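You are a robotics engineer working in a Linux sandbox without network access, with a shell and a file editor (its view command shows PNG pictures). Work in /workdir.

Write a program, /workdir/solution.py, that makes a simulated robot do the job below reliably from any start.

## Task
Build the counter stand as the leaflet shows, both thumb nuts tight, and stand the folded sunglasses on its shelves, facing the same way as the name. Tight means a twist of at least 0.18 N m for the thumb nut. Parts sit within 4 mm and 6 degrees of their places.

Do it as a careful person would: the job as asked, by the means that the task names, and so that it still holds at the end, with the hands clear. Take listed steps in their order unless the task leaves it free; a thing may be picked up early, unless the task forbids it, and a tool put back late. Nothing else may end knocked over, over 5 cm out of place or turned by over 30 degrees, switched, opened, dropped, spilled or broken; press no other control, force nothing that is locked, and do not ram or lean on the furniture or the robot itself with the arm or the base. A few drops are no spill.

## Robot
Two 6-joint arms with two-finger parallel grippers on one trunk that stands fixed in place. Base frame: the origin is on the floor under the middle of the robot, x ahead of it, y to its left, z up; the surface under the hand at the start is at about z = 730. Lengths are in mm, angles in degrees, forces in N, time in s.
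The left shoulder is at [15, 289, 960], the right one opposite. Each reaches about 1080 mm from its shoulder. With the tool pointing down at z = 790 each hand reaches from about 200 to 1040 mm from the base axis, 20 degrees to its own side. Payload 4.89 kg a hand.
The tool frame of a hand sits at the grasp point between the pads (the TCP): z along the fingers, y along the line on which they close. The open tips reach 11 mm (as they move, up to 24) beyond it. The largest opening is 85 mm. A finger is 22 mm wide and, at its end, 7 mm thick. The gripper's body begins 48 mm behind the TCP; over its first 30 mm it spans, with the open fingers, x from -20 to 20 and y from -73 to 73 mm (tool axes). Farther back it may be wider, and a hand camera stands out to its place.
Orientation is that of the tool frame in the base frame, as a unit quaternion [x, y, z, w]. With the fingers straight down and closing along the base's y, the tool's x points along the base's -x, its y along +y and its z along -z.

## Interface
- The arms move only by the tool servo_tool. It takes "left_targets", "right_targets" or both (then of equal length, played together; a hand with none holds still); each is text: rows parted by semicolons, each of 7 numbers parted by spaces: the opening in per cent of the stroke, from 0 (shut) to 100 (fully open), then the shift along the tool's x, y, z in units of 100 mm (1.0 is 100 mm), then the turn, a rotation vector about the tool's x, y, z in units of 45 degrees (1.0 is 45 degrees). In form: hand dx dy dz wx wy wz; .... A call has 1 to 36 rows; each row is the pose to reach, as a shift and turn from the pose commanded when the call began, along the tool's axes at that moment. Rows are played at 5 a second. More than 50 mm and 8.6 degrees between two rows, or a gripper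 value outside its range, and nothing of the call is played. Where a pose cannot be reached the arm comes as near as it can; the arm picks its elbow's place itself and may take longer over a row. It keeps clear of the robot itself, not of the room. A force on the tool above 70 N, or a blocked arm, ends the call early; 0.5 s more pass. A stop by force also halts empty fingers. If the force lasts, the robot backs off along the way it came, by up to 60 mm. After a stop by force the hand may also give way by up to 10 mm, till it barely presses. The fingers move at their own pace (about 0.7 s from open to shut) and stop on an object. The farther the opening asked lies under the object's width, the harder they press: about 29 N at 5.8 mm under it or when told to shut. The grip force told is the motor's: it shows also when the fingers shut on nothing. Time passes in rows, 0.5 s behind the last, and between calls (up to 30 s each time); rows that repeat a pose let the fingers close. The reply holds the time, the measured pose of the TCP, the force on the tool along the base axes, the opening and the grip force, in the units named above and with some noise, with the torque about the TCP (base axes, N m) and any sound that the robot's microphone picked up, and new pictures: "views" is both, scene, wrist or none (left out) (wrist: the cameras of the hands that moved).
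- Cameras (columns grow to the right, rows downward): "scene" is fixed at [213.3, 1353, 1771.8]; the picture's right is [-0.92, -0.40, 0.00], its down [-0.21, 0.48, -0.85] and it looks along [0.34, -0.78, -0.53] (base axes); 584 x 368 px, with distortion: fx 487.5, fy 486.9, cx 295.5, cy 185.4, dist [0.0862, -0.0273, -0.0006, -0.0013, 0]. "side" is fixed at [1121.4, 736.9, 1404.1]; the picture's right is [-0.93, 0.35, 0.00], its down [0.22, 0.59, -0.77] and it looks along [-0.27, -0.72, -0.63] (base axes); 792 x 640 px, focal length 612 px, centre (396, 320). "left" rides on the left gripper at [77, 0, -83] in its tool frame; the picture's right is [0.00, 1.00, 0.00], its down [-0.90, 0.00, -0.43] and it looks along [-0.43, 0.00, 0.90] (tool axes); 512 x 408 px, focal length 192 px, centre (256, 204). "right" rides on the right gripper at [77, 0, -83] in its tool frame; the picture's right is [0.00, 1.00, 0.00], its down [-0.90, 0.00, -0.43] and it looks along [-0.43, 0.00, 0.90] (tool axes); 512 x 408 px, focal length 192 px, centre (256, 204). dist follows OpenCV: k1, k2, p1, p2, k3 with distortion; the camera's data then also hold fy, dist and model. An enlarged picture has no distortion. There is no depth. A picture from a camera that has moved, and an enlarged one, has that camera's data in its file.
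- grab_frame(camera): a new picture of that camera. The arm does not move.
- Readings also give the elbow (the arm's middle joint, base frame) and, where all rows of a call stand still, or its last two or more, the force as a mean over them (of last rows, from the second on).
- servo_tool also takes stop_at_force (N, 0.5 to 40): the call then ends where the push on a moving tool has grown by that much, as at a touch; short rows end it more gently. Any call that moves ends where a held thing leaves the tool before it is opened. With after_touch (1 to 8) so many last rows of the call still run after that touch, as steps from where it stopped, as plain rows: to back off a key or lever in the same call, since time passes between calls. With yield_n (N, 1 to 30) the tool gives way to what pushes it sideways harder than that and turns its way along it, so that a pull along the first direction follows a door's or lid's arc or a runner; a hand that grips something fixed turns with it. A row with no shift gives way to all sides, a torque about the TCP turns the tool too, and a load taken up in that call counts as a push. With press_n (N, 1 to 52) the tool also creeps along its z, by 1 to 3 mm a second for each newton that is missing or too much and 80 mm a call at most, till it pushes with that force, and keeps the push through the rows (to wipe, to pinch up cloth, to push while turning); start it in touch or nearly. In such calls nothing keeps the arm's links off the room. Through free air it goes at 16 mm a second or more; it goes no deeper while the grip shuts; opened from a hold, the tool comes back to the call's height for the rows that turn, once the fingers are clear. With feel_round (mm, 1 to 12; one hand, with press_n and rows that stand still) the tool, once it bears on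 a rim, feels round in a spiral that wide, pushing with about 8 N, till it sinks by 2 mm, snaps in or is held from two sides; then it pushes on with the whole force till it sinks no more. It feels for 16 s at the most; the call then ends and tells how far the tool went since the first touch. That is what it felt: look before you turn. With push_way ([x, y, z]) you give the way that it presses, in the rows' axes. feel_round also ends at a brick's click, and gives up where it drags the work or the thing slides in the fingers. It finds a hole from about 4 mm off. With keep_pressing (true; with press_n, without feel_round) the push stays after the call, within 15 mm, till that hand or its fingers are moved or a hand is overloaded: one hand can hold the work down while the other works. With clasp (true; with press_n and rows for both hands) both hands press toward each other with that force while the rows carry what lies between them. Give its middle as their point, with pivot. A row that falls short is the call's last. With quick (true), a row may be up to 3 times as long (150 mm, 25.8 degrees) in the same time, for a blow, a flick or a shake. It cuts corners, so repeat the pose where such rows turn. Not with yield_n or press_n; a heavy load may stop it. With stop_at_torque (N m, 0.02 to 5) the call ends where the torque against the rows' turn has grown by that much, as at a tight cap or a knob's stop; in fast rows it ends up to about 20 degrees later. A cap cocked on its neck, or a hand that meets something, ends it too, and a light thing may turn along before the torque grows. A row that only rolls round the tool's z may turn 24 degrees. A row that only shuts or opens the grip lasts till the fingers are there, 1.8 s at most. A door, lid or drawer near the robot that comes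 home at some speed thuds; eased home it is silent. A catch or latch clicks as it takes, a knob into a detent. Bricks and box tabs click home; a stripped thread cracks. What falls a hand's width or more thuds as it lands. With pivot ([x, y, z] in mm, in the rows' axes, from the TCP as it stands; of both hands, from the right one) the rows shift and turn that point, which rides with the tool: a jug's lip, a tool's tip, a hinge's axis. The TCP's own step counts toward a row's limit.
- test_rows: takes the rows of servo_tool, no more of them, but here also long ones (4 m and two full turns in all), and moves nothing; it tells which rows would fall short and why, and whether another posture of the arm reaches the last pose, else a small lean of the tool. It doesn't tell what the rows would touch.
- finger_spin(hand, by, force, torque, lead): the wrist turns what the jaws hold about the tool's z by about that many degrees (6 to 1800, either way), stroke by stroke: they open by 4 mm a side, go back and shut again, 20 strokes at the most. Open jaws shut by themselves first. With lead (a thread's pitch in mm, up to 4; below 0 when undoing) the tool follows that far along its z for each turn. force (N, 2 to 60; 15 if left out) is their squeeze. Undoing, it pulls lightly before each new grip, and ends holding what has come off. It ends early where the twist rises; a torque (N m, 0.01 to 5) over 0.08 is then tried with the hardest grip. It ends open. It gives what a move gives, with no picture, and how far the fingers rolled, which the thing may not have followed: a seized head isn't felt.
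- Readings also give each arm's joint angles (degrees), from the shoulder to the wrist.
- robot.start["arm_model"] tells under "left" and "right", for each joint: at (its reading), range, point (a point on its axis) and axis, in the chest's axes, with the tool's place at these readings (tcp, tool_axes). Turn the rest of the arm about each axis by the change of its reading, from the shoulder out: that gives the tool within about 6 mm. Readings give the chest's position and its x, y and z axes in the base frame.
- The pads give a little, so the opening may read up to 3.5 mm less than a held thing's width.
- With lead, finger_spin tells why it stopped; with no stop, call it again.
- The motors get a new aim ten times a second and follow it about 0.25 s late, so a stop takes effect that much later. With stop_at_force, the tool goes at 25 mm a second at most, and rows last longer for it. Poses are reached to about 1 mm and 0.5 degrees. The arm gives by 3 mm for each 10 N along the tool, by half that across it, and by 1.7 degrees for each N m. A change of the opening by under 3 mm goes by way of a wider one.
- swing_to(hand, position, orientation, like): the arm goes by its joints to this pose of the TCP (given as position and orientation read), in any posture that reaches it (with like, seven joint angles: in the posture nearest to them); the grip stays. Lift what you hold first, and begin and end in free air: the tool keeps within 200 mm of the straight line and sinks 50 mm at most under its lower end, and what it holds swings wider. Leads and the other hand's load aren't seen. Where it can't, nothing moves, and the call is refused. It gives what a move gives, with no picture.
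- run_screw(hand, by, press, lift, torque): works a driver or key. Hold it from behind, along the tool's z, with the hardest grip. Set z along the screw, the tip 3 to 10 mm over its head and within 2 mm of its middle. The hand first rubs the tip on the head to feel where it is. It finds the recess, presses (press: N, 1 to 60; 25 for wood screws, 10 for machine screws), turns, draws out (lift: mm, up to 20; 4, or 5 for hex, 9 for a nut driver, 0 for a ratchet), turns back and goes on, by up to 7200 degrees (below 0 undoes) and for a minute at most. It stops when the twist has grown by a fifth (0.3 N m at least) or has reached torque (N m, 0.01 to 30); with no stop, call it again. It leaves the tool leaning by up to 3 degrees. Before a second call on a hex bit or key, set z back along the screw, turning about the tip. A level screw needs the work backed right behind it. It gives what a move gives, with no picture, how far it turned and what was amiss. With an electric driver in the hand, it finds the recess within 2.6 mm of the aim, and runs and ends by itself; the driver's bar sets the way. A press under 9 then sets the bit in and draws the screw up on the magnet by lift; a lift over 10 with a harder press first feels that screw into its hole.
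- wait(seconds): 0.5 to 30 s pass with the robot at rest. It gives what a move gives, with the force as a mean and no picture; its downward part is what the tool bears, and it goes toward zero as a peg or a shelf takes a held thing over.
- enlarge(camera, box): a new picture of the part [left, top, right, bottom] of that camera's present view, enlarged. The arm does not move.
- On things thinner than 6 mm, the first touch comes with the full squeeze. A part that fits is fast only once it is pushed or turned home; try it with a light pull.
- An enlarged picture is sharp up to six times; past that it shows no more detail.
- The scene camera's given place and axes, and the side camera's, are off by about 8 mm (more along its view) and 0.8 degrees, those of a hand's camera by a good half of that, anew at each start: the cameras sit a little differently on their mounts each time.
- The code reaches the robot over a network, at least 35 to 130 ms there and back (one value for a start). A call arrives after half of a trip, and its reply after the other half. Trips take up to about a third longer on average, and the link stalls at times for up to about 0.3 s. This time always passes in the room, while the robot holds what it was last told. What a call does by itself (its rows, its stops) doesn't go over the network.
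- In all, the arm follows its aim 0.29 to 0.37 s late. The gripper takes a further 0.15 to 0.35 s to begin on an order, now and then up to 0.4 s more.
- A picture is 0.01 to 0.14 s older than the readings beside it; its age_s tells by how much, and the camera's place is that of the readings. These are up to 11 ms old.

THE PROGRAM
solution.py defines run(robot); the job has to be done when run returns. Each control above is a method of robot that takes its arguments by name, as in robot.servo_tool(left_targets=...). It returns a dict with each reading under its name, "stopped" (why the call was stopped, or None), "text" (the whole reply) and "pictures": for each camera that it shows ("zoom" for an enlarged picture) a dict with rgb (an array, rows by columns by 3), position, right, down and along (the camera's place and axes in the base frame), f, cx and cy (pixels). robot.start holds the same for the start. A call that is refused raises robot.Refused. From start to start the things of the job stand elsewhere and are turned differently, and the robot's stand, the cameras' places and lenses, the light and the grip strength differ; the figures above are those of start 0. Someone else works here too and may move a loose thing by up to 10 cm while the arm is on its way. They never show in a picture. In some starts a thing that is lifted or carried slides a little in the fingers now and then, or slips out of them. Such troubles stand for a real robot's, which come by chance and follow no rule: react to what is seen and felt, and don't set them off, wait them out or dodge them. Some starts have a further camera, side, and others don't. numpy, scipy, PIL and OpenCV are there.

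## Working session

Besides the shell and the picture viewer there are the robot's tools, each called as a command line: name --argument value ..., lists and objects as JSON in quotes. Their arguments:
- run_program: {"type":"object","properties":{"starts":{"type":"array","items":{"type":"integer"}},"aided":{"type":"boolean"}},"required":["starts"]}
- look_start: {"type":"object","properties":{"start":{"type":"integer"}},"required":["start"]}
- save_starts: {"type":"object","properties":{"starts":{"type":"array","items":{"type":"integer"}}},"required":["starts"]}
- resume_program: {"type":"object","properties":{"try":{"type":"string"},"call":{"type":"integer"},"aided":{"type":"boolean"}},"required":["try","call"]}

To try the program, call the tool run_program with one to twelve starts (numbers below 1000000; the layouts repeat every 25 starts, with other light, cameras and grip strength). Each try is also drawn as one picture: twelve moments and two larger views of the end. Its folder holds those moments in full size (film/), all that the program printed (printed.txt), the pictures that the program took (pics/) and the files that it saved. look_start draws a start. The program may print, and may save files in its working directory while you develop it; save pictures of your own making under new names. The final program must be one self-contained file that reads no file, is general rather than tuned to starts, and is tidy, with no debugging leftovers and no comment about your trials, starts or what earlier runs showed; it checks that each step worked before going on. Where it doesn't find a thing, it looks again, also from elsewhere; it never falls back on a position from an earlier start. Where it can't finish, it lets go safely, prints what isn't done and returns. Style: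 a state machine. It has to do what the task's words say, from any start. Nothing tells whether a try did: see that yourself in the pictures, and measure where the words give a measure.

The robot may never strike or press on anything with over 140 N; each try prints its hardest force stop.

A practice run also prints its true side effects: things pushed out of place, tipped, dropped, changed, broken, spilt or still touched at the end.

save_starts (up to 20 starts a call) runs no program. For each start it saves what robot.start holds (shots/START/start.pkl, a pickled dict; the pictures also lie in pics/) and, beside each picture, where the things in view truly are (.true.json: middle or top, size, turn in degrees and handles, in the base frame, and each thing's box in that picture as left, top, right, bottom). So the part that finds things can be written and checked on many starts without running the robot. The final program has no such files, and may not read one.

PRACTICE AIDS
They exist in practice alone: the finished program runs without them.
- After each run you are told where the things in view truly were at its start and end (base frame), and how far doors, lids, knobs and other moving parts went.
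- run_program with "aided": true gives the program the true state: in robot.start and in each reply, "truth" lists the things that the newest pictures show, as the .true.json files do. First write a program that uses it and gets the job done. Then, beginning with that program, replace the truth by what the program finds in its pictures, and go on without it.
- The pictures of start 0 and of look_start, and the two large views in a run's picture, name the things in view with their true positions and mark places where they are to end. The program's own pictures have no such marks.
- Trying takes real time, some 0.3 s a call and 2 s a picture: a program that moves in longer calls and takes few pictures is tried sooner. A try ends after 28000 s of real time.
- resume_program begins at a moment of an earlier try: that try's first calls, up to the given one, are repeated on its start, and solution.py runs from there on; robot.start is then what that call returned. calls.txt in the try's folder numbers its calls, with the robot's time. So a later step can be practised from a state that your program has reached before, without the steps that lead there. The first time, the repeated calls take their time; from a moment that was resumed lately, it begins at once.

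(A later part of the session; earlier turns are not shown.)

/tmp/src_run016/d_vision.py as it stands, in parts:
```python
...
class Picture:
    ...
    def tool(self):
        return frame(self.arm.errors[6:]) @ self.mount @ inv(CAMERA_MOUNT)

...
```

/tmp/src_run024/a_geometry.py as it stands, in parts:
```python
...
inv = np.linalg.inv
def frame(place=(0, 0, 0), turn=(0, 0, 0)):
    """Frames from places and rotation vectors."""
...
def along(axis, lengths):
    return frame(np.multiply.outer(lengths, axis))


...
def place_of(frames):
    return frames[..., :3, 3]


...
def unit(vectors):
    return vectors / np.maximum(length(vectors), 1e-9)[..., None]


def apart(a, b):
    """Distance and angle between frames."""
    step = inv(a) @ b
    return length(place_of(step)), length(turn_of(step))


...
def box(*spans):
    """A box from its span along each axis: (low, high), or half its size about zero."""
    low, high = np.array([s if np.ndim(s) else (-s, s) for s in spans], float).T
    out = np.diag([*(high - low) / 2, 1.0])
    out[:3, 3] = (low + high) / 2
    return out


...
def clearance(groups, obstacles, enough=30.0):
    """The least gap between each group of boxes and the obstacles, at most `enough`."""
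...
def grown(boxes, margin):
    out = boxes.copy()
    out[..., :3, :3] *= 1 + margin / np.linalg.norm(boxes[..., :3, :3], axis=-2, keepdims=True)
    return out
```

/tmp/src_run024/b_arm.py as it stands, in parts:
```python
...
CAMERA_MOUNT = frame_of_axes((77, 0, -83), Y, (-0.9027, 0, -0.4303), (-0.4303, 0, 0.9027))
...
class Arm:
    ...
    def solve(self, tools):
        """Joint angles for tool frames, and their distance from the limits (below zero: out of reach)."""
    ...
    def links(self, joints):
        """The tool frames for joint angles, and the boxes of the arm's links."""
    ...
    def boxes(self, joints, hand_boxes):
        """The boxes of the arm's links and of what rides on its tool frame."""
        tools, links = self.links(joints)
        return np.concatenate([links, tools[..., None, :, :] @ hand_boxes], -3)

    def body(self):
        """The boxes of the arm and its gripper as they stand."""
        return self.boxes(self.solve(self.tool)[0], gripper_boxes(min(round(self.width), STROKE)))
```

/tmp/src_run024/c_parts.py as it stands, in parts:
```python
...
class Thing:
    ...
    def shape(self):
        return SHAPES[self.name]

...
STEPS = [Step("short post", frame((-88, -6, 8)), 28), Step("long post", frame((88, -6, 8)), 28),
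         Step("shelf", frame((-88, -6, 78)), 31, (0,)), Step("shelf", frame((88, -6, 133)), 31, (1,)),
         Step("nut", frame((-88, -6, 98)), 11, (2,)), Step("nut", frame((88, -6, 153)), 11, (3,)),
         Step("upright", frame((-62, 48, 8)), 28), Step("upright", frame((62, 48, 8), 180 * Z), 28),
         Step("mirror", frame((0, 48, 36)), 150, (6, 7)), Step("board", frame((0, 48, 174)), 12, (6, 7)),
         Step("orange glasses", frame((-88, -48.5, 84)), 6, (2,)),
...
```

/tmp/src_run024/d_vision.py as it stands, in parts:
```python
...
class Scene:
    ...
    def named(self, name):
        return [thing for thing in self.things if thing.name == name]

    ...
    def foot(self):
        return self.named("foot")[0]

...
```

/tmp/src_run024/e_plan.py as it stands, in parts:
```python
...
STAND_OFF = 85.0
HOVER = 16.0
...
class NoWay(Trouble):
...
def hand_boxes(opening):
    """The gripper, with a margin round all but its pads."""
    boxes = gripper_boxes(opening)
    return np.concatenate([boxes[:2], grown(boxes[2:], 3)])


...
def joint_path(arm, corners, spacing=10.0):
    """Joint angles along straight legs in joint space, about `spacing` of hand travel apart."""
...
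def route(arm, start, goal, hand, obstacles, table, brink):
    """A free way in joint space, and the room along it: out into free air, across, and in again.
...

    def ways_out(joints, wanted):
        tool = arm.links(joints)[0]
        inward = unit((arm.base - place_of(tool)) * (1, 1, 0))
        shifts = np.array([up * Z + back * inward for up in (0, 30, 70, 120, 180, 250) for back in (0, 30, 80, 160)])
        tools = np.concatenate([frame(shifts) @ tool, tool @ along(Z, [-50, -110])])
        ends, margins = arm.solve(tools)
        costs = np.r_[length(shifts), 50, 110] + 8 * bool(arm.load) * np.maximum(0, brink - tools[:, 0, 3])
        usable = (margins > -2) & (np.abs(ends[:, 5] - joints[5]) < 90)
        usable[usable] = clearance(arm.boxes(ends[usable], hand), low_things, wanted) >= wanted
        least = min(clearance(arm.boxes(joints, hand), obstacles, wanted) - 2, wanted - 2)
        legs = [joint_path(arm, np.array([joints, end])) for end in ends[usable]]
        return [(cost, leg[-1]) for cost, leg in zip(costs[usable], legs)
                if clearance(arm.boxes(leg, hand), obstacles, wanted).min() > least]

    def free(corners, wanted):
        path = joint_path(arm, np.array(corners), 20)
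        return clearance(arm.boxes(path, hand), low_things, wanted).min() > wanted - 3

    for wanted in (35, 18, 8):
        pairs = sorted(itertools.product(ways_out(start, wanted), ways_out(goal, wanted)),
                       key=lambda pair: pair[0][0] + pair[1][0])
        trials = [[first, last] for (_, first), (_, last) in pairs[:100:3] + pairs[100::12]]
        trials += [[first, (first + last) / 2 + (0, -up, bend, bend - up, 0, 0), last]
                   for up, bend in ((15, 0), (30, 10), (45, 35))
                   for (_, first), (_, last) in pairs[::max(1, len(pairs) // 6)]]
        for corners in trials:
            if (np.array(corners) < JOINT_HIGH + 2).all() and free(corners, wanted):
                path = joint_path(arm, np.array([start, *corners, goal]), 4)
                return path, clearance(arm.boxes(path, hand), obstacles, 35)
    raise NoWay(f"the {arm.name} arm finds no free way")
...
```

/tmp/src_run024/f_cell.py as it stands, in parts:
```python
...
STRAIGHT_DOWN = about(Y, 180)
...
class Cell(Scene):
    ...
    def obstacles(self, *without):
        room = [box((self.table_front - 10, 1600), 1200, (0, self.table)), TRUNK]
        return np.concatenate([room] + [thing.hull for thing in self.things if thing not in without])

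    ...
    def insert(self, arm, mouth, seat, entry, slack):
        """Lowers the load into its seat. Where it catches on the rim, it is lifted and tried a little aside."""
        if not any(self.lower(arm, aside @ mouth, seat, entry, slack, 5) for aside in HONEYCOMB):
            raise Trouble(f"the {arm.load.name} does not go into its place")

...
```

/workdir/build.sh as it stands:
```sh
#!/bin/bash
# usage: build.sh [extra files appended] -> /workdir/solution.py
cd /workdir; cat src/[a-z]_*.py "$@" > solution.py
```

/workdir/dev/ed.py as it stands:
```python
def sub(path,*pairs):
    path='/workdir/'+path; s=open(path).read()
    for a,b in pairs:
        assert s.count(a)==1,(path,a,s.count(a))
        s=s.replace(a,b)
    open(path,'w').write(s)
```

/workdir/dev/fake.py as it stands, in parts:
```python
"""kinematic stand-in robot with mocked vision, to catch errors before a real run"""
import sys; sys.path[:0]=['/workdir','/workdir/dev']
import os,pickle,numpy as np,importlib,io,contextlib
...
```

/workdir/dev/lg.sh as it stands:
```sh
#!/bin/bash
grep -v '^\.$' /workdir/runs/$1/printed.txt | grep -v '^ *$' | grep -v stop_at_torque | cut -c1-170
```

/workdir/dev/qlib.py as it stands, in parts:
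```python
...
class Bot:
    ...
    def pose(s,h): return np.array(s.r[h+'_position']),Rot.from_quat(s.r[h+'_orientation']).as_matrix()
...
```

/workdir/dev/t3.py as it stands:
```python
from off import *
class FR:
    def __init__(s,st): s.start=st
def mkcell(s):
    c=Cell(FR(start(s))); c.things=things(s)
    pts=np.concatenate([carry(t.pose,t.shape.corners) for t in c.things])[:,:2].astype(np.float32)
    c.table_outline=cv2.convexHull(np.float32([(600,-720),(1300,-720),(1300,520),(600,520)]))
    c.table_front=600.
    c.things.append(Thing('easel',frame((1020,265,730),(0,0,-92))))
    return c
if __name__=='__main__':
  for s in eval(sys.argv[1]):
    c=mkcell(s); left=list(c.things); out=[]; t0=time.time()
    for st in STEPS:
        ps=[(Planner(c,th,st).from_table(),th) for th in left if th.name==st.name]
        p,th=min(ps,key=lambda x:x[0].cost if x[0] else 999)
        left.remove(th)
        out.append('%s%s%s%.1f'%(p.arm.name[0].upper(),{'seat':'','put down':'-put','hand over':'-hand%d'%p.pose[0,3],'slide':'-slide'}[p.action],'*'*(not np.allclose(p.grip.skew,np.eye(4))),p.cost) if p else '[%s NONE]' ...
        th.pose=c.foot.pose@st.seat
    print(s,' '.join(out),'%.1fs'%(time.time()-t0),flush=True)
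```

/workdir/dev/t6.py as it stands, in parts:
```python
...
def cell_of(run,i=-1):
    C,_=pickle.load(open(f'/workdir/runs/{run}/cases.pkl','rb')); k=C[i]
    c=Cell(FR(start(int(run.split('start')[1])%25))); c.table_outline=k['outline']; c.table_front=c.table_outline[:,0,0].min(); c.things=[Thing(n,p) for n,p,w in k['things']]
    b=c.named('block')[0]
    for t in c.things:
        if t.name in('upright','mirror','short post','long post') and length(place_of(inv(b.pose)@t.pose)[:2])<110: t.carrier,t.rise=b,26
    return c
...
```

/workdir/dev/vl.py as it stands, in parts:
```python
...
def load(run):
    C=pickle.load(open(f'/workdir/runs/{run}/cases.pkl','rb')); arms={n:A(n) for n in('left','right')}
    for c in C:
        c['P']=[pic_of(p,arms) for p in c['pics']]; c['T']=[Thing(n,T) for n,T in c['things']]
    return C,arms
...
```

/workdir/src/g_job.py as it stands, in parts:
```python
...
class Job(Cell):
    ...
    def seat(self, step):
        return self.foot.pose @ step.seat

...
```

```bash
cd /workdir; dev/lg.sh 025_start312 | awk '/^1031 /{f=1} /APPROACH mirror/{f=0} f' | grep -v markings | grep -v '#.*measure' | cut -c1-110 | head -30; dev/lg.sh 025_start312 | awk '/^1031 /{f=1} /APPROACH mirror/{f=0} f' | grep 'measure upright' | tail -1 | cut -c1-140; cd dev; cat > t23.py <<'EOF'
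from t6 import *
np.set_printoptions(precision=0,suppress=True,linewidth=200)
run='025_start312'; C,raw=pickle.load(open(f'/workdir/runs/{run}/cases.pkl','rb'))
c=cell_of(run,93); k=C[93]; th=[t for t,(n,p,w) in zip(c.things,k['things']) if w][0]; th.pose=k['fit']['pose']; th.carrier=None
L,Rr=c.arms
for n in k['pics']:
    p=raw[n]; a=c.arms[p['arm']=='right']; a.tool=a.command=p['mount']@inv(CAMERA_MOUNT)
Rr.tool=Rr.command=Rr.tool@along(Z,STAND_OFF); Rr.load=th; Rr.hold=inv(th.pose)@Rr.tool; Rr.width=18
L.tool=frame((L.base[0]+380,L.base[1]+60,1060))@STRAIGHT_DOWN
done=[t for t in c.named('upright') if t is not th][0]; st=[s for s in STEPS[6:8] if apart(c.foot.pose@s.seat,done.pose)[0]>20][0]
goal=along(Z,st.entry+HOVER)@c.foot.pose@st.seat@Rr.hold
(s,g),m=Rr.solve(np.array([Rr.tool,goal])); print(s,g,m,place_of(Rr.tool),place_of(goal))
hand=np.concatenate([hand_boxes(18),inv(Rr.hold)@th.shape.hull]); ob=np.concatenate([c.obstacles(th),grown(L.body(),5)])
try: print(len(route(Rr,s,g,hand,ob,c.table,c.table_front+140)[0]))
except NoWay as e: print(e)
path=joint_path(Rr,np.array([s,g]),20); print(place_of(Rr.links(path)[0])[::3].T); print(clearance(Rr.boxes(path,hand),ob,35))
EOF
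python3 t23.py
```

```text
1031 MOUNT upright
1043 IDENTIFY upright
     plan upright right hand over 2.8 spot (0, 0, 162) w 18 skew 0 lean 150 cpu 2
1060 HAND_OVER upright
     clasp w 18.0 29.8 F [ 0.7 -0.5  0.1]
     plan upright left seat 0.3 spot (0, 0, 162) w 18 skew 0 lean 30 cpu 0
1097 MOUNT upright
1121 RELEASE upright
     plan mirror left seat 1.6 spot (32, 0, 124) w 4 skew 0 lean 45 cpu 0
     #107 measure upright q0.89 a0.66 s1.50 shift [-0.2 -0.5 -0.4] [-0.1  0.2 -2. ] | true [-0.3 -0.1  0.3] yaw 2 tilt 0
import 2.2
[  10.   30.   55.   78.   77. -121.] [18. 64. 22. 97. 94. 17.] [43. 10.] [ 690. -122. 1117.] [897. -26. 955.]
the right arm finds no free way
[[ 690.  710.  729.  748.  766.  784.  801.  817.  833.  848.  861.  874.  886.  897.]
 [-122. -116. -110. -103.  -97.  -90.  -82.  -75.  -67.  -59.  -51.  -43.  -34.  -26.]
 [1117. 1107. 1096. 1085. 1074. 1062. 1049. 1037. 1024. 1010.  997.  983.  969.  955.]]
[ 35.  35.  35.  35.  35.  35.  35.  35.  35.  35.  35.  35.  27.  23.  19.  15.  11.   7.   3.  -0.  -2.  -4.  -8. -12. -14.  -9.  -6. -10. -13. -15. -13.  -9.  -4.   2.   8.  14.  19.  24.  21.
  16.]
```

```bash
cd /workdir; cat > /tmp/e.py <<'EOF'
import sys; sys.path.insert(0,'/workdir/dev')
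from ed import sub
sub('src/e_plan.py',
("""    def ways_out(joints, wanted):
""","""    def ways_out(joints, wanted, asides):
"""),
("""        shifts = np.array([up * Z + back * inward for up in (0, 30, 70, 120, 180, 250) for back in (0, 30, 80, 160)])
""","""        shifts = np.array([up * Z + back * inward + aside * np.cross(Z, inward) for up, back, aside
                           in itertools.product((0, 30, 70, 120, 180, 250), (0, 30, 80, 160), asides)])
"""),
("""    for wanted in (35, 18, 8):
        pairs = sorted(itertools.product(ways_out(start, wanted), ways_out(goal, wanted)),
""","""    for wanted, asides in ((35, [0]), (18, [0]), (8, [0]), (8, range(-180, 181, 60))):
        pairs = sorted(itertools.product(ways_out(start, wanted, asides), ways_out(goal, wanted, asides)),
"""),
("""pairs[:100:3] + pairs[100::12]]""","""pairs[:100:3] + pairs[100::12 * len(asides) ** 2]]"""))
EOF
python3 /tmp/e.py; ./build.sh dev/log.py; cd dev; cat >> t23.py <<'EOF'
t0=time.time()
try:
    p,room=route(Rr,s,g,hand,ob,c.table,c.table_front+140); print(place_of(Rr.links(p)[0])[::8].T,room[::8])
except NoWay as e: print(e)
print(time.time()-t0)
tool=Rr.links(g)[0]; inward=unit((Rr.base-place_of(tool))*(1,1,0)); low=np.concatenate([ob,[box((500,1500),1200,(0,775))]])
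for up in(0,30,70,120):
    e,m=Rr.solve(frame([up*Z+b*inward for b in(0,30,80,160)])@tool); print(up,m,clearance(Rr.boxes(e,hand),low,35),[round(clearance(Rr.boxes(joint_path(Rr,np.array([g,x])),hand),ob,35).min()) for x in e])
EOF
python3 t23.py | tail -12
```

```text
  16.]
[[ 690.  701.  712.  723.  732.  741.  750.  758.  766.  774.  782.  790.  798.  805.  812.  819.  826.  833.  839.  845.  851.  856.  862.  867.  871.  876.  880.  884.  888.  891.  894.  897.
   898.  898.]
 [-122. -143. -164. -186. -208. -230. -225. -219. -213. -207. -200. -193. -187. -180. -172. -165. -157. -150. -142. -134. -126. -117. -109. -100.  -92.  -83.  -74.  -65.  -56.  -47.  -38.  -28.
   -26.  -26.]
 [1117. 1117. 1117. 1117. 1117. 1117. 1113. 1108. 1104. 1100. 1095. 1090. 1086. 1081. 1076. 1071. 1066. 1061. 1056. 1051. 1046. 1041. 1035. 1030. 1025. 1019. 1014. 1008. 1003.  997.  992.  986.
   974.  960.]] [35. 35. 35. 35. 35. 35. 35. 35. 35. 35. 35. 35. 35. 35. 35. 35. 35. 30. 21. 12. 11. 10. 12. 18. 24. 21. 14. 10. 16. 21. 27. 32. 33. 21.]
2.4858105182647705
0 [10. 26. 43. 63.] [  7.   5. -11.   7.] [16, 5, -21, -26]
30 [ 3. 22. 40. 61.] [ 33.   5. -11.  26.] [16, 5, -22, -26]
70 [-12.  15.  36.  57.] [ 28.   5. -11.  26.] [16, 5, -22, -26]
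120 [-12.  -1.  28.  51.] [11.  6.  4. 28.] [11, 6, -19, -21]
```

```bash
cd /workdir; cat dev/drop.py; ./build.sh dev/log.py dev/drop.py; echo >> solution.py; echo 'KEEP=[0,1,6,7,8]; DROPS=[8]' >> solution.py
```

```text
class Dev(Dev):
    rng=None
    def align_cameras(self):
        r=super().align_cameras()
        self.pending=list(DROPS); self.rng=np.random.default_rng(int(self.arms[0].base[2]*7+self.foot.pose[0,3]*100))
        for i,s in enumerate(STEPS):
            if i not in KEEP: self.done[s]=Thing(s.name,frame((3000,0,0)))
        return r
    def inspect(self):
        self.done={s:t for s,t in self.done.items() if t in self.things}
        return super().inspect()
    def play(self,arm,tools,opening=None,**o):
        if arm.load and not o and len(tools)>10 and self.state in('mount','hand_over','put_down') and STEPS.index(self.step) in self.pending and self.origin.pose[2,2]>.9:
            self.pending.remove(STEPS.index(self.step)); k=min(int(self.rng.integers(5,13)),len(tools)-4)
            super().play(arm,tools[:k],opening); self.notes.append('%.0f DROP %s at %s'%(self.t,arm.load.name,place_of(arm.load.pose)))
            return super().play(arm,tools[k:k+3],min(arm.width+12,85))
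        return super().play(arm,tools,opening,**o)
```

run_program --starts '[325,328,331,333,337,340,344,347]' --aided true

```text
start 325: the program ran to its end; ended at 1424 s after 580 calls; force stops 0; side effects: none; picture: runs/026_start325/film.png
truly, at the start (base frame, mm): concrete foot middle [832.0, -104.0, 748.0], turned 71.0 degrees; short maple post middle [733.0, 236.0, 787.0], turned -86.0 degrees; small shelf middle [760.0, -460.0, 740.0], turned 105.0 degrees; sample sunglasses middle [639.0, -13.0, 752.0], turned -98.0 degrees; long maple post middle [740.0, 146.0, 814.0], turned -86.0 degrees; small shelf middle [949.0, -441.0, 740.0], turned -92.0 degrees; sample sunglasses middle [677.0, -167.0, 751.0], turned -90.0 degrees; grooved upright middle [808.0, 241.0, 825.0], turned -86.0 degrees; grooved upright middle [815.0, 152.0, 825.0], turned 94.0 degrees; mirror panel middle [890.0, 202.0, 801.0], turned -86.0 degrees; name board middle [1116.0, -389.0, 746.0], turned -117.0 degrees; thumb nut middle [637.0, -238.0, 738.0], turned -61.0 degrees; thumb nut middle [654.0, -422.0, 738.0], turned -154.0 degrees; orange sample sunglasses left temple middle [648.0, -11.0, 757.0], turned to 88.0 degrees (shut 88.0, open 0.0); orange sample sunglasses right temple middle [652.0, -19.0, 757.0], turned to 87.6 degrees (shut 88.0, open 0.0); drilled block middle [808.0, 196.0, 743.0], turned -86.0 degrees
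truly, at the end (base frame, mm): concrete foot middle [832.0, -104.0, 748.0], turned 71.0 degrees; short maple post middle [810.0, -189.0, 789.0], turned 161.0 degrees; small shelf middle [760.0, -460.0, 740.0], turned 105.0 degrees; sample sunglasses middle [639.0, -13.0, 752.0], turned -98.0 degrees; long maple post middle [867.0, -22.0, 816.0], turned -19.0 degrees; small shelf middle [949.0, -441.0, 740.0], turned -92.0 degrees; sample sunglasses middle [677.0, -167.0, 751.0], turned -90.0 degrees; grooved upright middle [807.0, -30.0, 827.0], turned -109.0 degrees; grooved upright middle [767.0, -147.0, 827.0], turned 71.0 degrees; mirror panel middle [787.0, -89.0, 831.0], turned 71.0 degrees; name board middle [1116.0, -389.0, 746.0], turned -117.0 degrees; thumb nut middle [637.0, -238.0, 738.0], turned -61.0 degrees; thumb nut middle [654.0, -422.0, 738.0], turned -154.0 degrees
truly, parts that move: orange sample sunglasses left temple turns from 88 (shut) to 0 (open) degrees: 88 at the start, 88 to 88 on the way, 88 at the end; orange sample sunglasses right temple turns from 88 (shut) to 0 (open) degrees: 87.6 at the start, 87.6 to 87.6 on the way, 87.6 at the end; white sample sunglasses right temple turns from 88 (shut) to 0 (open) degrees: 87.6 at the start, 87.6 to 87.6 on the way, 87.6 at the end; white sample sunglasses left temple turns from 88 (shut) to 0 (open) degrees: 88 at the start, 88 to 88 on the way, 88 at the end
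                                                                                                                                                                                                                                                                                                                                                                                                                                                                                                                                                                                                                                                                                                                                                                                                                                                                                                                                                                                                                                                                                                                                                                                                                                                                                                                                                                                                                                                                                                                                                                                                                                                                                                                                                                                                         
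t=1424 done 5/12 rss 222 cpu 447
314 mount: the upright slipped out of the hand
314 recover upright
319 search upright
429 take: the fingers did not find the upright
429 recover upright
439 search upright
657 identify: it can't be made out which way round the upright is
657 recover upright
657 put_back upright
781 identify: it can't be made out which way round the upright is
781 recover upright
845 identify: it can't be made out which way round the upright is
845 recover upright
910 identify: it can't be made out which way round the upright is
910 recover upright
910 put_back upright
962 mount heard: thud
962 mount: the upright slipped out of the hand
962 recover upright
967 search upright
1250 DROP mirror at [778.9 -20.2 961.1]
1251 mount heard: thud

start 328: the program ran to its end; ended at 625 s after 242 calls; force stops 0; side effects: none; picture: runs/026_start328/film.png
truly, at the start (base frame, mm): concrete foot middle [852.0, -107.0, 748.0], turned -90.0 degrees; short maple post middle [779.0, 290.0, 787.0], turned -95.0 degrees; small shelf middle [761.0, -425.0, 740.0], turned -175.0 degrees; sample sunglasses middle [703.0, -25.0, 752.0], turned -104.0 degrees; long maple post middle [770.0, 200.0, 814.0], turned -95.0 degrees; small shelf middle [1024.0, -129.0, 740.0], turned 39.0 degrees; sample sunglasses middle [665.0, -204.0, 751.0], turned -121.0 degrees; grooved upright middle [853.0, 283.0, 825.0], turned -95.0 degrees; grooved upright middle [845.0, 193.0, 825.0], turned 85.0 degrees; mirror panel middle [927.0, 231.0, 801.0], turned -95.0 degrees; name board middle [1049.0, -285.0, 746.0], turned 4.0 degrees; thumb nut middle [745.0, -242.0, 738.0], turned 127.0 degrees; thumb nut middle [841.0, -333.0, 738.0], turned -108.0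 degrees; white sample sunglasses right temple middle [675.0, -214.0, 756.0], turned to 87.6 degrees (shut 88.0, open 0.0); white sample sunglasses left temple middle [674.0, -205.0, 756.0], turned to 88.0 degrees (shut 88.0, open 0.0); orange sample sunglasses left temple middle [713.0, -24.0, 757.0], turned to 88.0 degrees (shut 88.0, open 0.0)
truly, at the end (base frame, mm): concrete foot middle [852.0, -107.0, 748.0], turned -90.0 degrees; short maple post middle [846.0, -19.0, 789.0], turned 180.0 degrees; small shelf middle [761.0, -425.0, 740.0], turned -175.0 degrees; sample sunglasses middle [695.0, -62.0, 752.0], turned -99.0 degrees; long maple post middle [847.0, -195.0, 816.0], turned 0.0 degrees; small shelf middle [1024.0, -129.0, 740.0], turned 39.0 degrees; sample sunglasses middle [665.0, -204.0, 751.0], turned -121.0 degrees; grooved upright middle [900.0, -45.0, 827.0], turned -89.0 degrees; grooved upright middle [900.0, -169.0, 827.0], turned 90.0 degrees; mirror panel middle [804.0, 85.0, 760.0], turned -126.0 degrees; name board middle [1049.0, -285.0, 746.0], turned 4.0 degrees; thumb nut middle [745.0, -242.0, 738.0], turned 127.0 degrees; thumb nut middle [841.0, -333.0, 738.0], turned -108.0 degrees
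truly, parts that move: white sample sunglasses right temple turns from 88 (shut) to 0 (open) degrees: 87.6 at the start, 87.6 to 87.6 on the way, 87.6 at the end; white sample sunglasses left temple turns from 88 (shut) to 0 (open) degrees: 88 at the start, 88 to 88 on the way, 88 at the end; orange sample sunglasses left temple turns from 88 (shut) to 0 (open) degrees: 88 at the start, 88 to 88 on the way, 88 at the end; orange sample sunglasses right temple turns from 88 (shut) to 0 (open) degrees: 87.6 at the start, 87.6 to 87.6 on the way, 87.6 at the end
                                                                                                                                                                                                                                                                                                                                                                                                                                                                                                                                                                                                                                                                                                                                                                                                                                                                                                                                                                                                                                                                                                                                                                                                                                                                                                                                                                                                                                                                                                                                                                                                                                                                                                                                                                                                                                                                                                         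                                                                                                                                                                                                                                                                                                                                                                                                                                                 
t=624 done 11/12 rss 214 cpu 268
377 DROP mirror at [766.9 140.2 850.1]
378 hand_over: the mirror slipped out of the hand
378 recover mirror
383 search mirror
445 search mirror
536 search mirror
624 give_up mirror
624 recover mirror

start 331: the program ran to its end; ended at 783 s after 294 calls; force stops 0; side effects: none; picture: runs/026_start331/film.png
truly, at the start (base frame, mm): concrete foot middle [882.0, -125.0, 748.0], turned -100.0 degrees; short maple post middle [677.0, 276.0, 787.0], turned -93.0 degrees; small shelf middle [774.0, -444.0, 740.0], turned -76.0 degrees; sample sunglasses middle [724.0, 43.0, 752.0], turned -61.0 degrees; long maple post middle [673.0, 186.0, 814.0], turned -93.0 degrees; small shelf middle [897.0, -429.0, 740.0], turned -94.0 degrees; sample sunglasses middle [731.0, -262.0, 751.0], turned -97.0 degrees; grooved upright middle [752.0, 273.0, 825.0], turned -93.0 degrees; grooved upright middle [748.0, 183.0, 825.0], turned 87.0 degrees; mirror panel middle [828.0, 224.0, 801.0], turned -93.0 degrees; name board middle [1038.0, -437.0, 746.0], turned -9.0 degrees; thumb nut middle [733.0, -147.0, 738.0], turned -175.0 degrees; thumb nut middle [642.0, -173.0, 738.0], turned 157.0 degrees; drilled block middle [747.0, 228.0, 743.0], turned -93.0 degrees; white sample sunglasses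 right temple middle [745.0, -268.0, 756.0], turned to 87.6 degrees (shut 88.0, open 0.0); white sample sunglasses left temple middle [741.0, -259.0, 756.0], turned to 88.0 degrees (shut 88.0, open 0.0)
truly, at the end (base frame, mm): concrete foot middle [882.0, -125.0, 748.0], turned -100.0 degrees; short maple post middle [891.0, -37.0, 789.0], turned -100.0 degrees; small shelf middle [774.0, -444.0, 740.0], turned -76.0 degrees; sample sunglasses middle [724.0, 43.0, 752.0], turned -61.0 degrees; long maple post middle [861.0, -210.0, 816.0], turned -100.0 degrees; small shelf middle [897.0, -429.0, 740.0], turned -94.0 degrees; sample sunglasses middle [731.0, -262.0, 751.0], turned -97.0 degrees; grooved upright middle [940.0, -72.0, 827.0], turned -100.0 degrees; grooved upright middle [918.0, -194.0, 827.0], turned 80.0 degrees; mirror panel middle [929.0, -133.0, 831.0], turned -100.0 degrees; name board middle [1038.0, -437.0, 746.0], turned -9.0 degrees; thumb nut middle [733.0, -147.0, 738.0], turned -175.0 degrees; thumb nut middle [642.0, -173.0, 738.0], turned 157.0 degrees
truly, parts that move: white sample sunglasses right temple turns from 88 (shut) to 0 (open) degrees: 87.6 at the start, 87.6 to 87.6 on the way, 87.6 at the end; white sample sunglasses left temple turns from 88 (shut) to 0 (open) degrees: 88 at the start, 88 to 88 on the way, 88 at the end; orange sample sunglasses right temple turns from 88 (shut) to 0 (open) degrees: 87.6 at the start, 87.6 to 87.6 on the way, 87.6 at the end; orange sample sunglasses left temple turns from 88 (shut) to 0 (open) degrees: 88 at the start, 88 to 88 on the way, 88 at the end
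                                                                                                                                                                                                                                                                                                                                                                                                                                                                                                                                                                                                                                                                                                                                                                                                                                                                                                                                                                                                                                                                                                                                                                                                                                                                                                                                                                                                                                                                                                                                                                                                                                                                                                                                                                                                                                                                                                                                                                                                                                                                                                                                                                                                                                                                                                                                             
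t=783 done 5/12 rss 212 cpu 242
379 DROP mirror at [849.5 107.9 880.8]
382 mount heard: thud
382 mount: the mirror slipped out of the hand
382 recover mirror
388 search mirror
450 slide mirror
491 search mirror
560 slide mirror
608 search mirror

start 333: the program ran to its end; ended at 619 s after 244 calls; force stops 0; side effects: stand mirror on the floor; picture: runs/026_start333/film.png
truly, at the start (base frame, mm): concrete foot middle [848.0, -50.0, 748.0], turned -90.0 degrees; short maple post middle [738.0, 279.0, 787.0], turned -95.0 degrees; small shelf middle [778.0, -412.0, 740.0], turned 69.0 degrees; sample sunglasses middle [706.0, 23.0, 752.0], turned -79.0 degrees; long maple post middle [730.0, 189.0, 814.0], turned -95.0 degrees; small shelf middle [944.0, -342.0, 740.0], turned 66.0 degrees; sample sunglasses middle [649.0, -166.0, 751.0], turned -110.0 degrees; grooved upright middle [812.0, 273.0, 825.0], turned -95.0 degrees; grooved upright middle [805.0, 183.0, 825.0], turned 85.0 degrees; mirror panel middle [887.0, 221.0, 801.0], turned -95.0 degrees; name board middle [1031.0, -134.0, 746.0], turned 23.0 degrees; thumb nut middle [741.0, -92.0, 738.0], turned 70.0 degrees; thumb nut middle [731.0, -259.0, 738.0], turned 134.0 degrees; drilled block middle [806.0, 228.0, 743.0], turned -95.0 degrees; orange sample sunglasses left temple middle [714.0, 29.0, 757.0], turned to 88.0 degrees (shut 88.0, open 0.0); orange sample sunglasses right temple middle [721.0, 22.0, 757.0], turned to 87.6 degrees (shut 88.0, open 0.0)
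truly, at the end (base frame, mm): concrete foot middle [848.0, -50.0, 748.0], turned -90.0 degrees; short maple post middle [842.0, 38.0, 789.0], turned -90.0 degrees; small shelf middle [778.0, -412.0, 740.0], turned 69.0 degrees; sample sunglasses middle [705.0, 13.0, 752.0], turned -79.0 degrees; long maple post middle [842.0, -138.0, 816.0], turned -90.0 degrees; small shelf middle [944.0, -342.0, 740.0], turned 66.0 degrees; sample sunglasses middle [649.0, -166.0, 751.0], turned -110.0 degrees; grooved upright middle [896.0, 12.0, 827.0], turned -90.0 degrees; grooved upright middle [896.0, -112.0, 827.0], turned 90.0 degrees; mirror panel middle [223.0, 141.0, 36.0], turned -131.0 degrees; name board middle [1031.0, -134.0, 746.0], turned 23.0 degrees; thumb nut middle [741.0, -92.0, 738.0], turned 70.0 degrees; thumb nut middle [731.0, -259.0, 738.0], turned 134.0 degrees
truly, parts that move: orange sample sunglasses left temple turns from 88 (shut) to 0 (open) degrees: 88 at the start, 88 to 88 on the way, 88 at the end; orange sample sunglasses right temple turns from 88 (shut) to 0 (open) degrees: 87.6 at the start, 87.4 to 87.6 on the way, 87.4 at the end; white sample sunglasses right temple turns from 88 (shut) to 0 (open) degrees: 87.6 at the start, 87.6 to 87.6 on the way, 87.6 at the end; white sample sunglasses left temple turns from 88 (shut) to 0 (open) degrees: 88 at the start, 88 to 88 on the way, 88 at the end
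                                                                                                                                                                                                                                                                                                                                                                                                                                                                                                                                                                                                                                                                                                                                                                                                                                                                                                                                                                                                                                                                                                                                                                                                                                                                                                                                                                                                                                                                                                                                                                                                                                                                                                                                                                                                                                                                                                                                                                                                                                                                                                                                                                                                                                                                                                  
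t=619 done 11/12 rss 210 cpu 258
379 DROP mirror at [725.4 133.  847.5]
381 hand_over heard: thud
381 hand_over: the mirror slipped out of the hand
381 recover mirror
382 recover heard: thud, thud
386 search mirror
444 search mirror
531 search mirror
619 give_up mirror
619 recover mirror

start 337: the program ran to its end; ended at 710 s after 268 calls; force stops 0; side effects: none; picture: runs/026_start337/film.png
truly, at the start (base frame, mm): concrete foot middle [846.0, 35.0, 748.0], turned -89.0 degrees; short maple post middle [701.0, 360.0, 787.0], turned -70.0 degrees; small shelf middle [751.0, -281.0, 740.0], turned 71.0 degrees; sample sunglasses middle [697.0, 101.0, 752.0], turned -110.0 degrees; long maple post middle [732.0, 275.0, 814.0], turned -70.0 degrees; small shelf middle [938.0, -301.0, 740.0], turned -96.0 degrees; sample sunglasses middle [636.0, -98.0, 751.0], turned -94.0 degrees; grooved upright middle [772.0, 385.0, 825.0], turned -70.0 degrees; grooved upright middle [803.0, 301.0, 825.0], turned 110.0 degrees; mirror panel middle [861.0, 370.0, 801.0], turned -70.0 degrees; name board middle [1103.0, -280.0, 746.0], turned -56.0 degrees; thumb nut middle [640.0, -319.0, 738.0], turned -57.0 degrees; thumb nut middle [866.0, -365.0, 738.0], turned 95.0 degrees; orange sample sunglasses left temple middle [707.0, 101.0, 757.0], turned to 88.0 degrees (shut 88.0, open 0.0); drilled block middle [784.0, 342.0, 743.0], turned -70.0 degrees; orange sample sunglasses right temple middle [709.0, 92.0, 757.0], turned to 87.6 degrees (shut 88.0, open 0.0)
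truly, at the end (base frame, mm): concrete foot middle [846.0, 35.0, 748.0], turned -89.0 degrees; short maple post middle [839.0, 122.0, 789.0], turned -89.0 degrees; small shelf middle [751.0, -281.0, 740.0], turned 71.0 degrees; sample sunglasses middle [697.0, 101.0, 752.0], turned -110.0 degrees; long maple post middle [841.0, -53.0, 816.0], turned -89.0 degrees; small shelf middle [938.0, -301.0, 740.0], turned -96.0 degrees; sample sunglasses middle [636.0, -98.0, 751.0], turned -94.0 degrees; grooved upright middle [894.0, 97.0, 827.0], turned -89.0 degrees; grooved upright middle [895.0, -27.0, 827.0], turned 91.0 degrees; mirror panel middle [961.0, 54.0, 754.0], turned -17.0 degrees; name board middle [1103.0, -280.0, 746.0], turned -56.0 degrees; thumb nut middle [640.0, -319.0, 738.0], turned -57.0 degrees; thumb nut middle [866.0, -365.0, 738.0], turned 95.0 degrees
truly, parts that move: orange sample sunglasses left temple turns from 88 (shut) to 0 (open) degrees: 88 at the start, 88 to 88 on the way, 88 at the end; orange sample sunglasses right temple turns from 88 (shut) to 0 (open) degrees: 87.6 at the start, 87.6 to 87.6 on the way, 87.6 at the end; white sample sunglasses right temple turns from 88 (shut) to 0 (open) degrees: 87.6 at the start, 87.6 to 87.6 on the way, 87.6 at the end; white sample sunglasses left temple turns from 88 (shut) to 0 (open) degrees: 88 at the start, 88 to 88 on the way, 88 at the end
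                                                                                                                                                                                                                                                                                                                                                                                                                                                                                                                                                                                                                                                                                                                                                                                                                                                                                                                                                                                                                                                                                                                                                                                                                                                                                                                                                                                                                                                                                                                                                                                                                                                                                                                                                                                                                                                                                                                                                                                                                                                                                                                                                                                                                                                                                                                      
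t=710 done 11/12 rss 208 cpu 329
350 DROP mirror at [881.8 224.5 940.5]
351 mount heard: thud
351 mount: the mirror slipped out of the hand
351 recover mirror
357 search mirror
461 search mirror
525 search mirror
614 search mirror
710 give_up mirror
710 recover mirror

start 340: the program ran to its end; ended at 637 s after 244 calls; force stops 0; side effects: none; picture: runs/026_start340/film.png
truly, at the start (base frame, mm): concrete foot middle [893.0, -100.0, 748.0], turned -78.0 degrees; short maple post middle [697.0, 288.0, 787.0], turned -93.0 degrees; small shelf middle [765.0, -440.0, 740.0], turned -58.0 degrees; sample sunglasses middle [733.0, 62.0, 752.0], turned -77.0 degrees; long maple post middle [692.0, 199.0, 814.0], turned -93.0 degrees; small shelf middle [951.0, -414.0, 740.0], turned -105.0 degrees; sample sunglasses middle [678.0, -145.0, 751.0], turned -130.0 degrees; grooved upright middle [772.0, 284.0, 825.0], turned -93.0 degrees; grooved upright middle [767.0, 195.0, 825.0], turned 87.0 degrees; mirror panel middle [848.0, 235.0, 801.0], turned -93.0 degrees; name board middle [1099.0, -220.0, 746.0], turned -156.0 degrees; thumb nut middle [725.0, -268.0, 738.0], turned -16.0 degrees; thumb nut middle [673.0, -311.0, 738.0], turned 138.0 degrees; orange sample sunglasses left temple middle [741.0, 68.0, 757.0], turned to 88.0 degrees (shut 88.0, open 0.0); orange sample sunglasses right temple middle [747.0, 62.0, 757.0], turned to 87.6 degrees (shut 88.0, open 0.0); drilled block middle [766.0, 240.0, 743.0], turned -93.0 degrees
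truly, at the end (base frame, mm): concrete foot middle [893.0, -100.0, 748.0], turned -78.0 degrees; short maple post middle [868.0, -15.0, 789.0], turned -167.0 degrees; small shelf middle [765.0, -440.0, 740.0], turned -58.0 degrees; sample sunglasses middle [733.0, 62.0, 752.0], turned -77.0 degrees; long maple post middle [906.0, -187.0, 816.0], turned -78.0 degrees; small shelf middle [951.0, -414.0, 740.0], turned -105.0 degrees; sample sunglasses middle [678.0, -145.0, 751.0], turned -130.0 degrees; grooved upright middle [926.0, -29.0, 827.0], turned -78.0 degrees; grooved upright middle [953.0, -150.0, 827.0], turned 102.0 degrees; mirror panel middle [867.0, 237.0, 758.0], turned 74.0 degrees; name board middle [1099.0, -220.0, 746.0], turned -156.0 degrees; thumb nut middle [725.0, -268.0, 738.0], turned -16.0 degrees; thumb nut middle [673.0, -311.0, 738.0], turned 138.0 degrees
truly, parts that move: orange sample sunglasses left temple turns from 88 (shut) to 0 (open) degrees: 88 at the start, 88 to 88 on the way, 88 at the end; orange sample sunglasses right temple turns from 88 (shut) to 0 (open) degrees: 87.6 at the start, 87.6 to 87.6 on the way, 87.6 at the end; white sample sunglasses right temple turns from 88 (shut) to 0 (open) degrees: 87.6 at the start, 87.6 to 87.6 on the way, 87.6 at the end; white sample sunglasses left temple turns from 88 (shut) to 0 (open) degrees: 88 at the start, 88 to 88 on the way, 88 at the end
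                                                                                                                                                                                                                                                                                                                                                                                                                                                                                                                                                                                                                                                                                                                                                                                                                                                                                                                                                                                                                                                                                                                                                                                                                                                                                                                                                                                                                                                                                                                                                                                                                                                                                                                                                                                                                                                                                                                                                                                                                                                                                                                                                                                                                                                                                                                                        
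t=637 done 11/12 rss 212 cpu 253
388 DROP mirror at [925.2  27.4 981.6]
390 mount heard: thud
390 mount: the mirror slipped out of the hand
390 recover mirror
396 search mirror
457 search mirror
551 search mirror
637 give_up mirror
637 recover mirror

start 344: the program ran to its end; ended at 845 s after 330 calls; force stops 0; side effects: none; picture: runs/026_start344/film.png
truly, at the start (base frame, mm): concrete foot middle [825.0, 22.0, 748.0], turned -92.0 degrees; short maple post middle [719.0, 422.0, 787.0], turned -114.0 degrees; small shelf middle [1002.0, -97.0, 740.0], turned 12.0 degrees; sample sunglasses middle [699.0, 84.0, 752.0], turned -97.0 degrees; long maple post middle [682.0, 340.0, 814.0], turned -114.0 degrees; small shelf middle [1047.0, -292.0, 740.0], turned 90.0 degrees; sample sunglasses middle [669.0, -126.0, 751.0], turned -127.0 degrees; grooved upright middle [787.0, 391.0, 825.0], turned -114.0 degrees; grooved upright middle [750.0, 309.0, 825.0], turned 66.0 degrees; mirror panel middle [840.0, 318.0, 801.0], turned -114.0 degrees; name board middle [921.0, -334.0, 746.0], turned 127.0 degrees; thumb nut middle [640.0, 147.0, 738.0], turned -128.0 degrees; thumb nut middle [788.0, -266.0, 738.0], turned -108.0 degrees; orange sample sunglasses left temple middle [709.0, 86.0, 757.0], turned to 88.0 degrees (shut 88.0, open 0.0); orange sample sunglasses right temple middle [713.0, 78.0, 757.0], turned to 87.6 degrees (shut 88.0, open 0.0); white sample sunglasses right temple middle [678.0, -138.0, 756.0], turned to 87.6 degrees (shut 88.0, open 0.0)
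truly, at the end (base frame, mm): concrete foot middle [825.0, 22.0, 748.0], turned -92.0 degrees; short maple post middle [822.0, 111.0, 789.0], turned -92.0 degrees; small shelf middle [1002.0, -97.0, 740.0], turned 12.0 degrees; sample sunglasses middle [699.0, 84.0, 752.0], turned -97.0 degrees; long maple post middle [816.0, -65.0, 816.0], turned 178.0 degrees; small shelf middle [1047.0, -292.0, 740.0], turned 90.0 degrees; sample sunglasses middle [669.0, -126.0, 751.0], turned -127.0 degrees; grooved upright middle [874.0, 83.0, 827.0], turned -92.0 degrees; grooved upright middle [870.0, -41.0, 827.0], turned 88.0 degrees; mirror panel middle [864.0, 181.0, 768.0], turned -20.0 degrees; name board middle [921.0, -334.0, 746.0], turned 127.0 degrees; thumb nut middle [640.0, 147.0, 738.0], turned -128.0 degrees; thumb nut middle [788.0, -266.0, 738.0], turned -108.0 degrees
truly, parts that move: orange sample sunglasses left temple turns from 88 (shut) to 0 (open) degrees: 88 at the start, 88 to 88 on the way, 88 at the end; orange sample sunglasses right temple turns from 88 (shut) to 0 (open) degrees: 87.6 at the start, 87.6 to 87.6 on the way, 87.6 at the end; white sample sunglasses right temple turns from 88 (shut) to 0 (open) degrees: 87.6 at the start, 87.6 to 87.6 on the way, 87.6 at the end; white sample sunglasses left temple turns from 88 (shut) to 0 (open) degrees: 88 at the start, 88 to 88 on the way, 88 at the end
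                                                                                                                                                                                                                                                                                                                                                                                                                                                                                                                                                                                                                                                                                                                                                                                                                                                                                                                                                                                                                                                                                                                                                                                                                                                                                                                                                                                                                                                                                                                                                                                                                                                                                                                                                                                                                                                                                                                                                                                                                                                                                                                                                                                                                                                   
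t=845 done 11/12 rss 212 cpu 320
320 mount: the upright slipped out of the hand
320 recover upright
325 search upright
494 put_back upright
601 DROP mirror at [884.5 206.1 889.1]
603 mount: the mirror slipped out of the hand
603 recover mirror
609 search mirror
671 search mirror
758 search mirror
845 give_up mirror
845 recover mirror

start 347: the program ran to its end; ended at 606 s after 233 calls; force stops 0; side effects: none; picture: runs/026_start347/film.png
truly, at the start (base frame, mm): concrete foot middle [827.0, -128.0, 748.0], turned 89.0 degrees; short maple post middle [859.0, 307.0, 787.0], turned -128.0 degrees; small shelf middle [1095.0, -220.0, 740.0], turned 84.0 degrees; sample sunglasses middle [715.0, 58.0, 752.0], turned -101.0 degrees; long maple post middle [803.0, 236.0, 814.0], turned -128.0 degrees; small shelf middle [871.0, -409.0, 740.0], turned -100.0 degrees; sample sunglasses middle [695.0, -146.0, 751.0], turned -117.0 degrees; grooved upright middle [918.0, 261.0, 825.0], turned -128.0 degrees; grooved upright middle [862.0, 190.0, 825.0], turned 52.0 degrees; mirror panel middle [952.0, 177.0, 801.0], turned -128.0 degrees; name board middle [968.0, -367.0, 746.0], turned -90.0 degrees; thumb nut middle [637.0, 4.0, 738.0], turned -44.0 degrees; thumb nut middle [676.0, -422.0, 738.0], turned -108.0 degrees; orange sample sunglasses left temple middle [725.0, 60.0, 757.0], turned to 88.0 degrees (shut 88.0, open 0.0); orange sample sunglasses right temple middle [728.0, 52.0, 757.0], turned to 87.6 degrees (shut 88.0, open 0.0); white sample sunglasses left temple middle [704.0, -146.0, 756.0], turned to 88.0 degrees (shut 88.0, open 0.0)
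truly, at the end (base frame, mm): concrete foot middle [827.0, -128.0, 748.0], turned 90.0 degrees; short maple post middle [833.0, -216.0, 789.0], turned -91.0 degrees; small shelf middle [1095.0, -220.0, 740.0], turned 84.0 degrees; sample sunglasses middle [715.0, 58.0, 752.0], turned -101.0 degrees; long maple post middle [834.0, -39.0, 816.0], turned 180.0 degrees; small shelf middle [871.0, -409.0, 740.0], turned -100.0 degrees; sample sunglasses middle [695.0, -146.0, 751.0], turned -117.0 degrees; grooved upright middle [778.0, -189.0, 827.0], turned 90.0 degrees; grooved upright middle [780.0, -65.0, 827.0], turned -90.0 degrees; mirror panel middle [829.0, 71.0, 756.0], turned 89.0 degrees; name board middle [968.0, -367.0, 746.0], turned -90.0 degrees; thumb nut middle [637.0, 4.0, 738.0], turned -44.0 degrees; thumb nut middle [676.0, -422.0, 738.0], turned -108.0 degrees
truly, parts that move: orange sample sunglasses left temple turns from 88 (shut) to 0 (open) degrees: 88 at the start, 88 to 88 on the way, 88 at the end; orange sample sunglasses right temple turns from 88 (shut) to 0 (open) degrees: 87.6 at the start, 87.6 to 87.6 on the way, 87.6 at the end; white sample sunglasses left temple turns from 88 (shut) to 0 (open) degrees: 88 at the start, 88 to 88 on the way, 88 at the end; white sample sunglasses right temple turns from 88 (shut) to 0 (open) degrees: 87.6 at the start, 87.6 to 87.6 on the way, 87.6 at the end
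                                                                                                                                                                                                                                                                                                                                                                                                                                                                                                                                                                                                                                                                                                                                                                                                                                                                                                                                                                                                                                                                                                                                                                                                                                                                                                                                                                                                                                                                                                                                                                                                                                                                                                                                                                                                                                                                                                                                                                                                                                                                                                                                                                                                                                                                                                                                        
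t=606 done 11/12 rss 204 cpu 247
364 DROP mirror at [900.  126.2 859.4]
366 mount heard: thud
366 mount: the mirror slipped out of the hand
366 recover mirror
370 search mirror
432 search mirror
516 search mirror
606 give_up mirror
606 recover mirror
```

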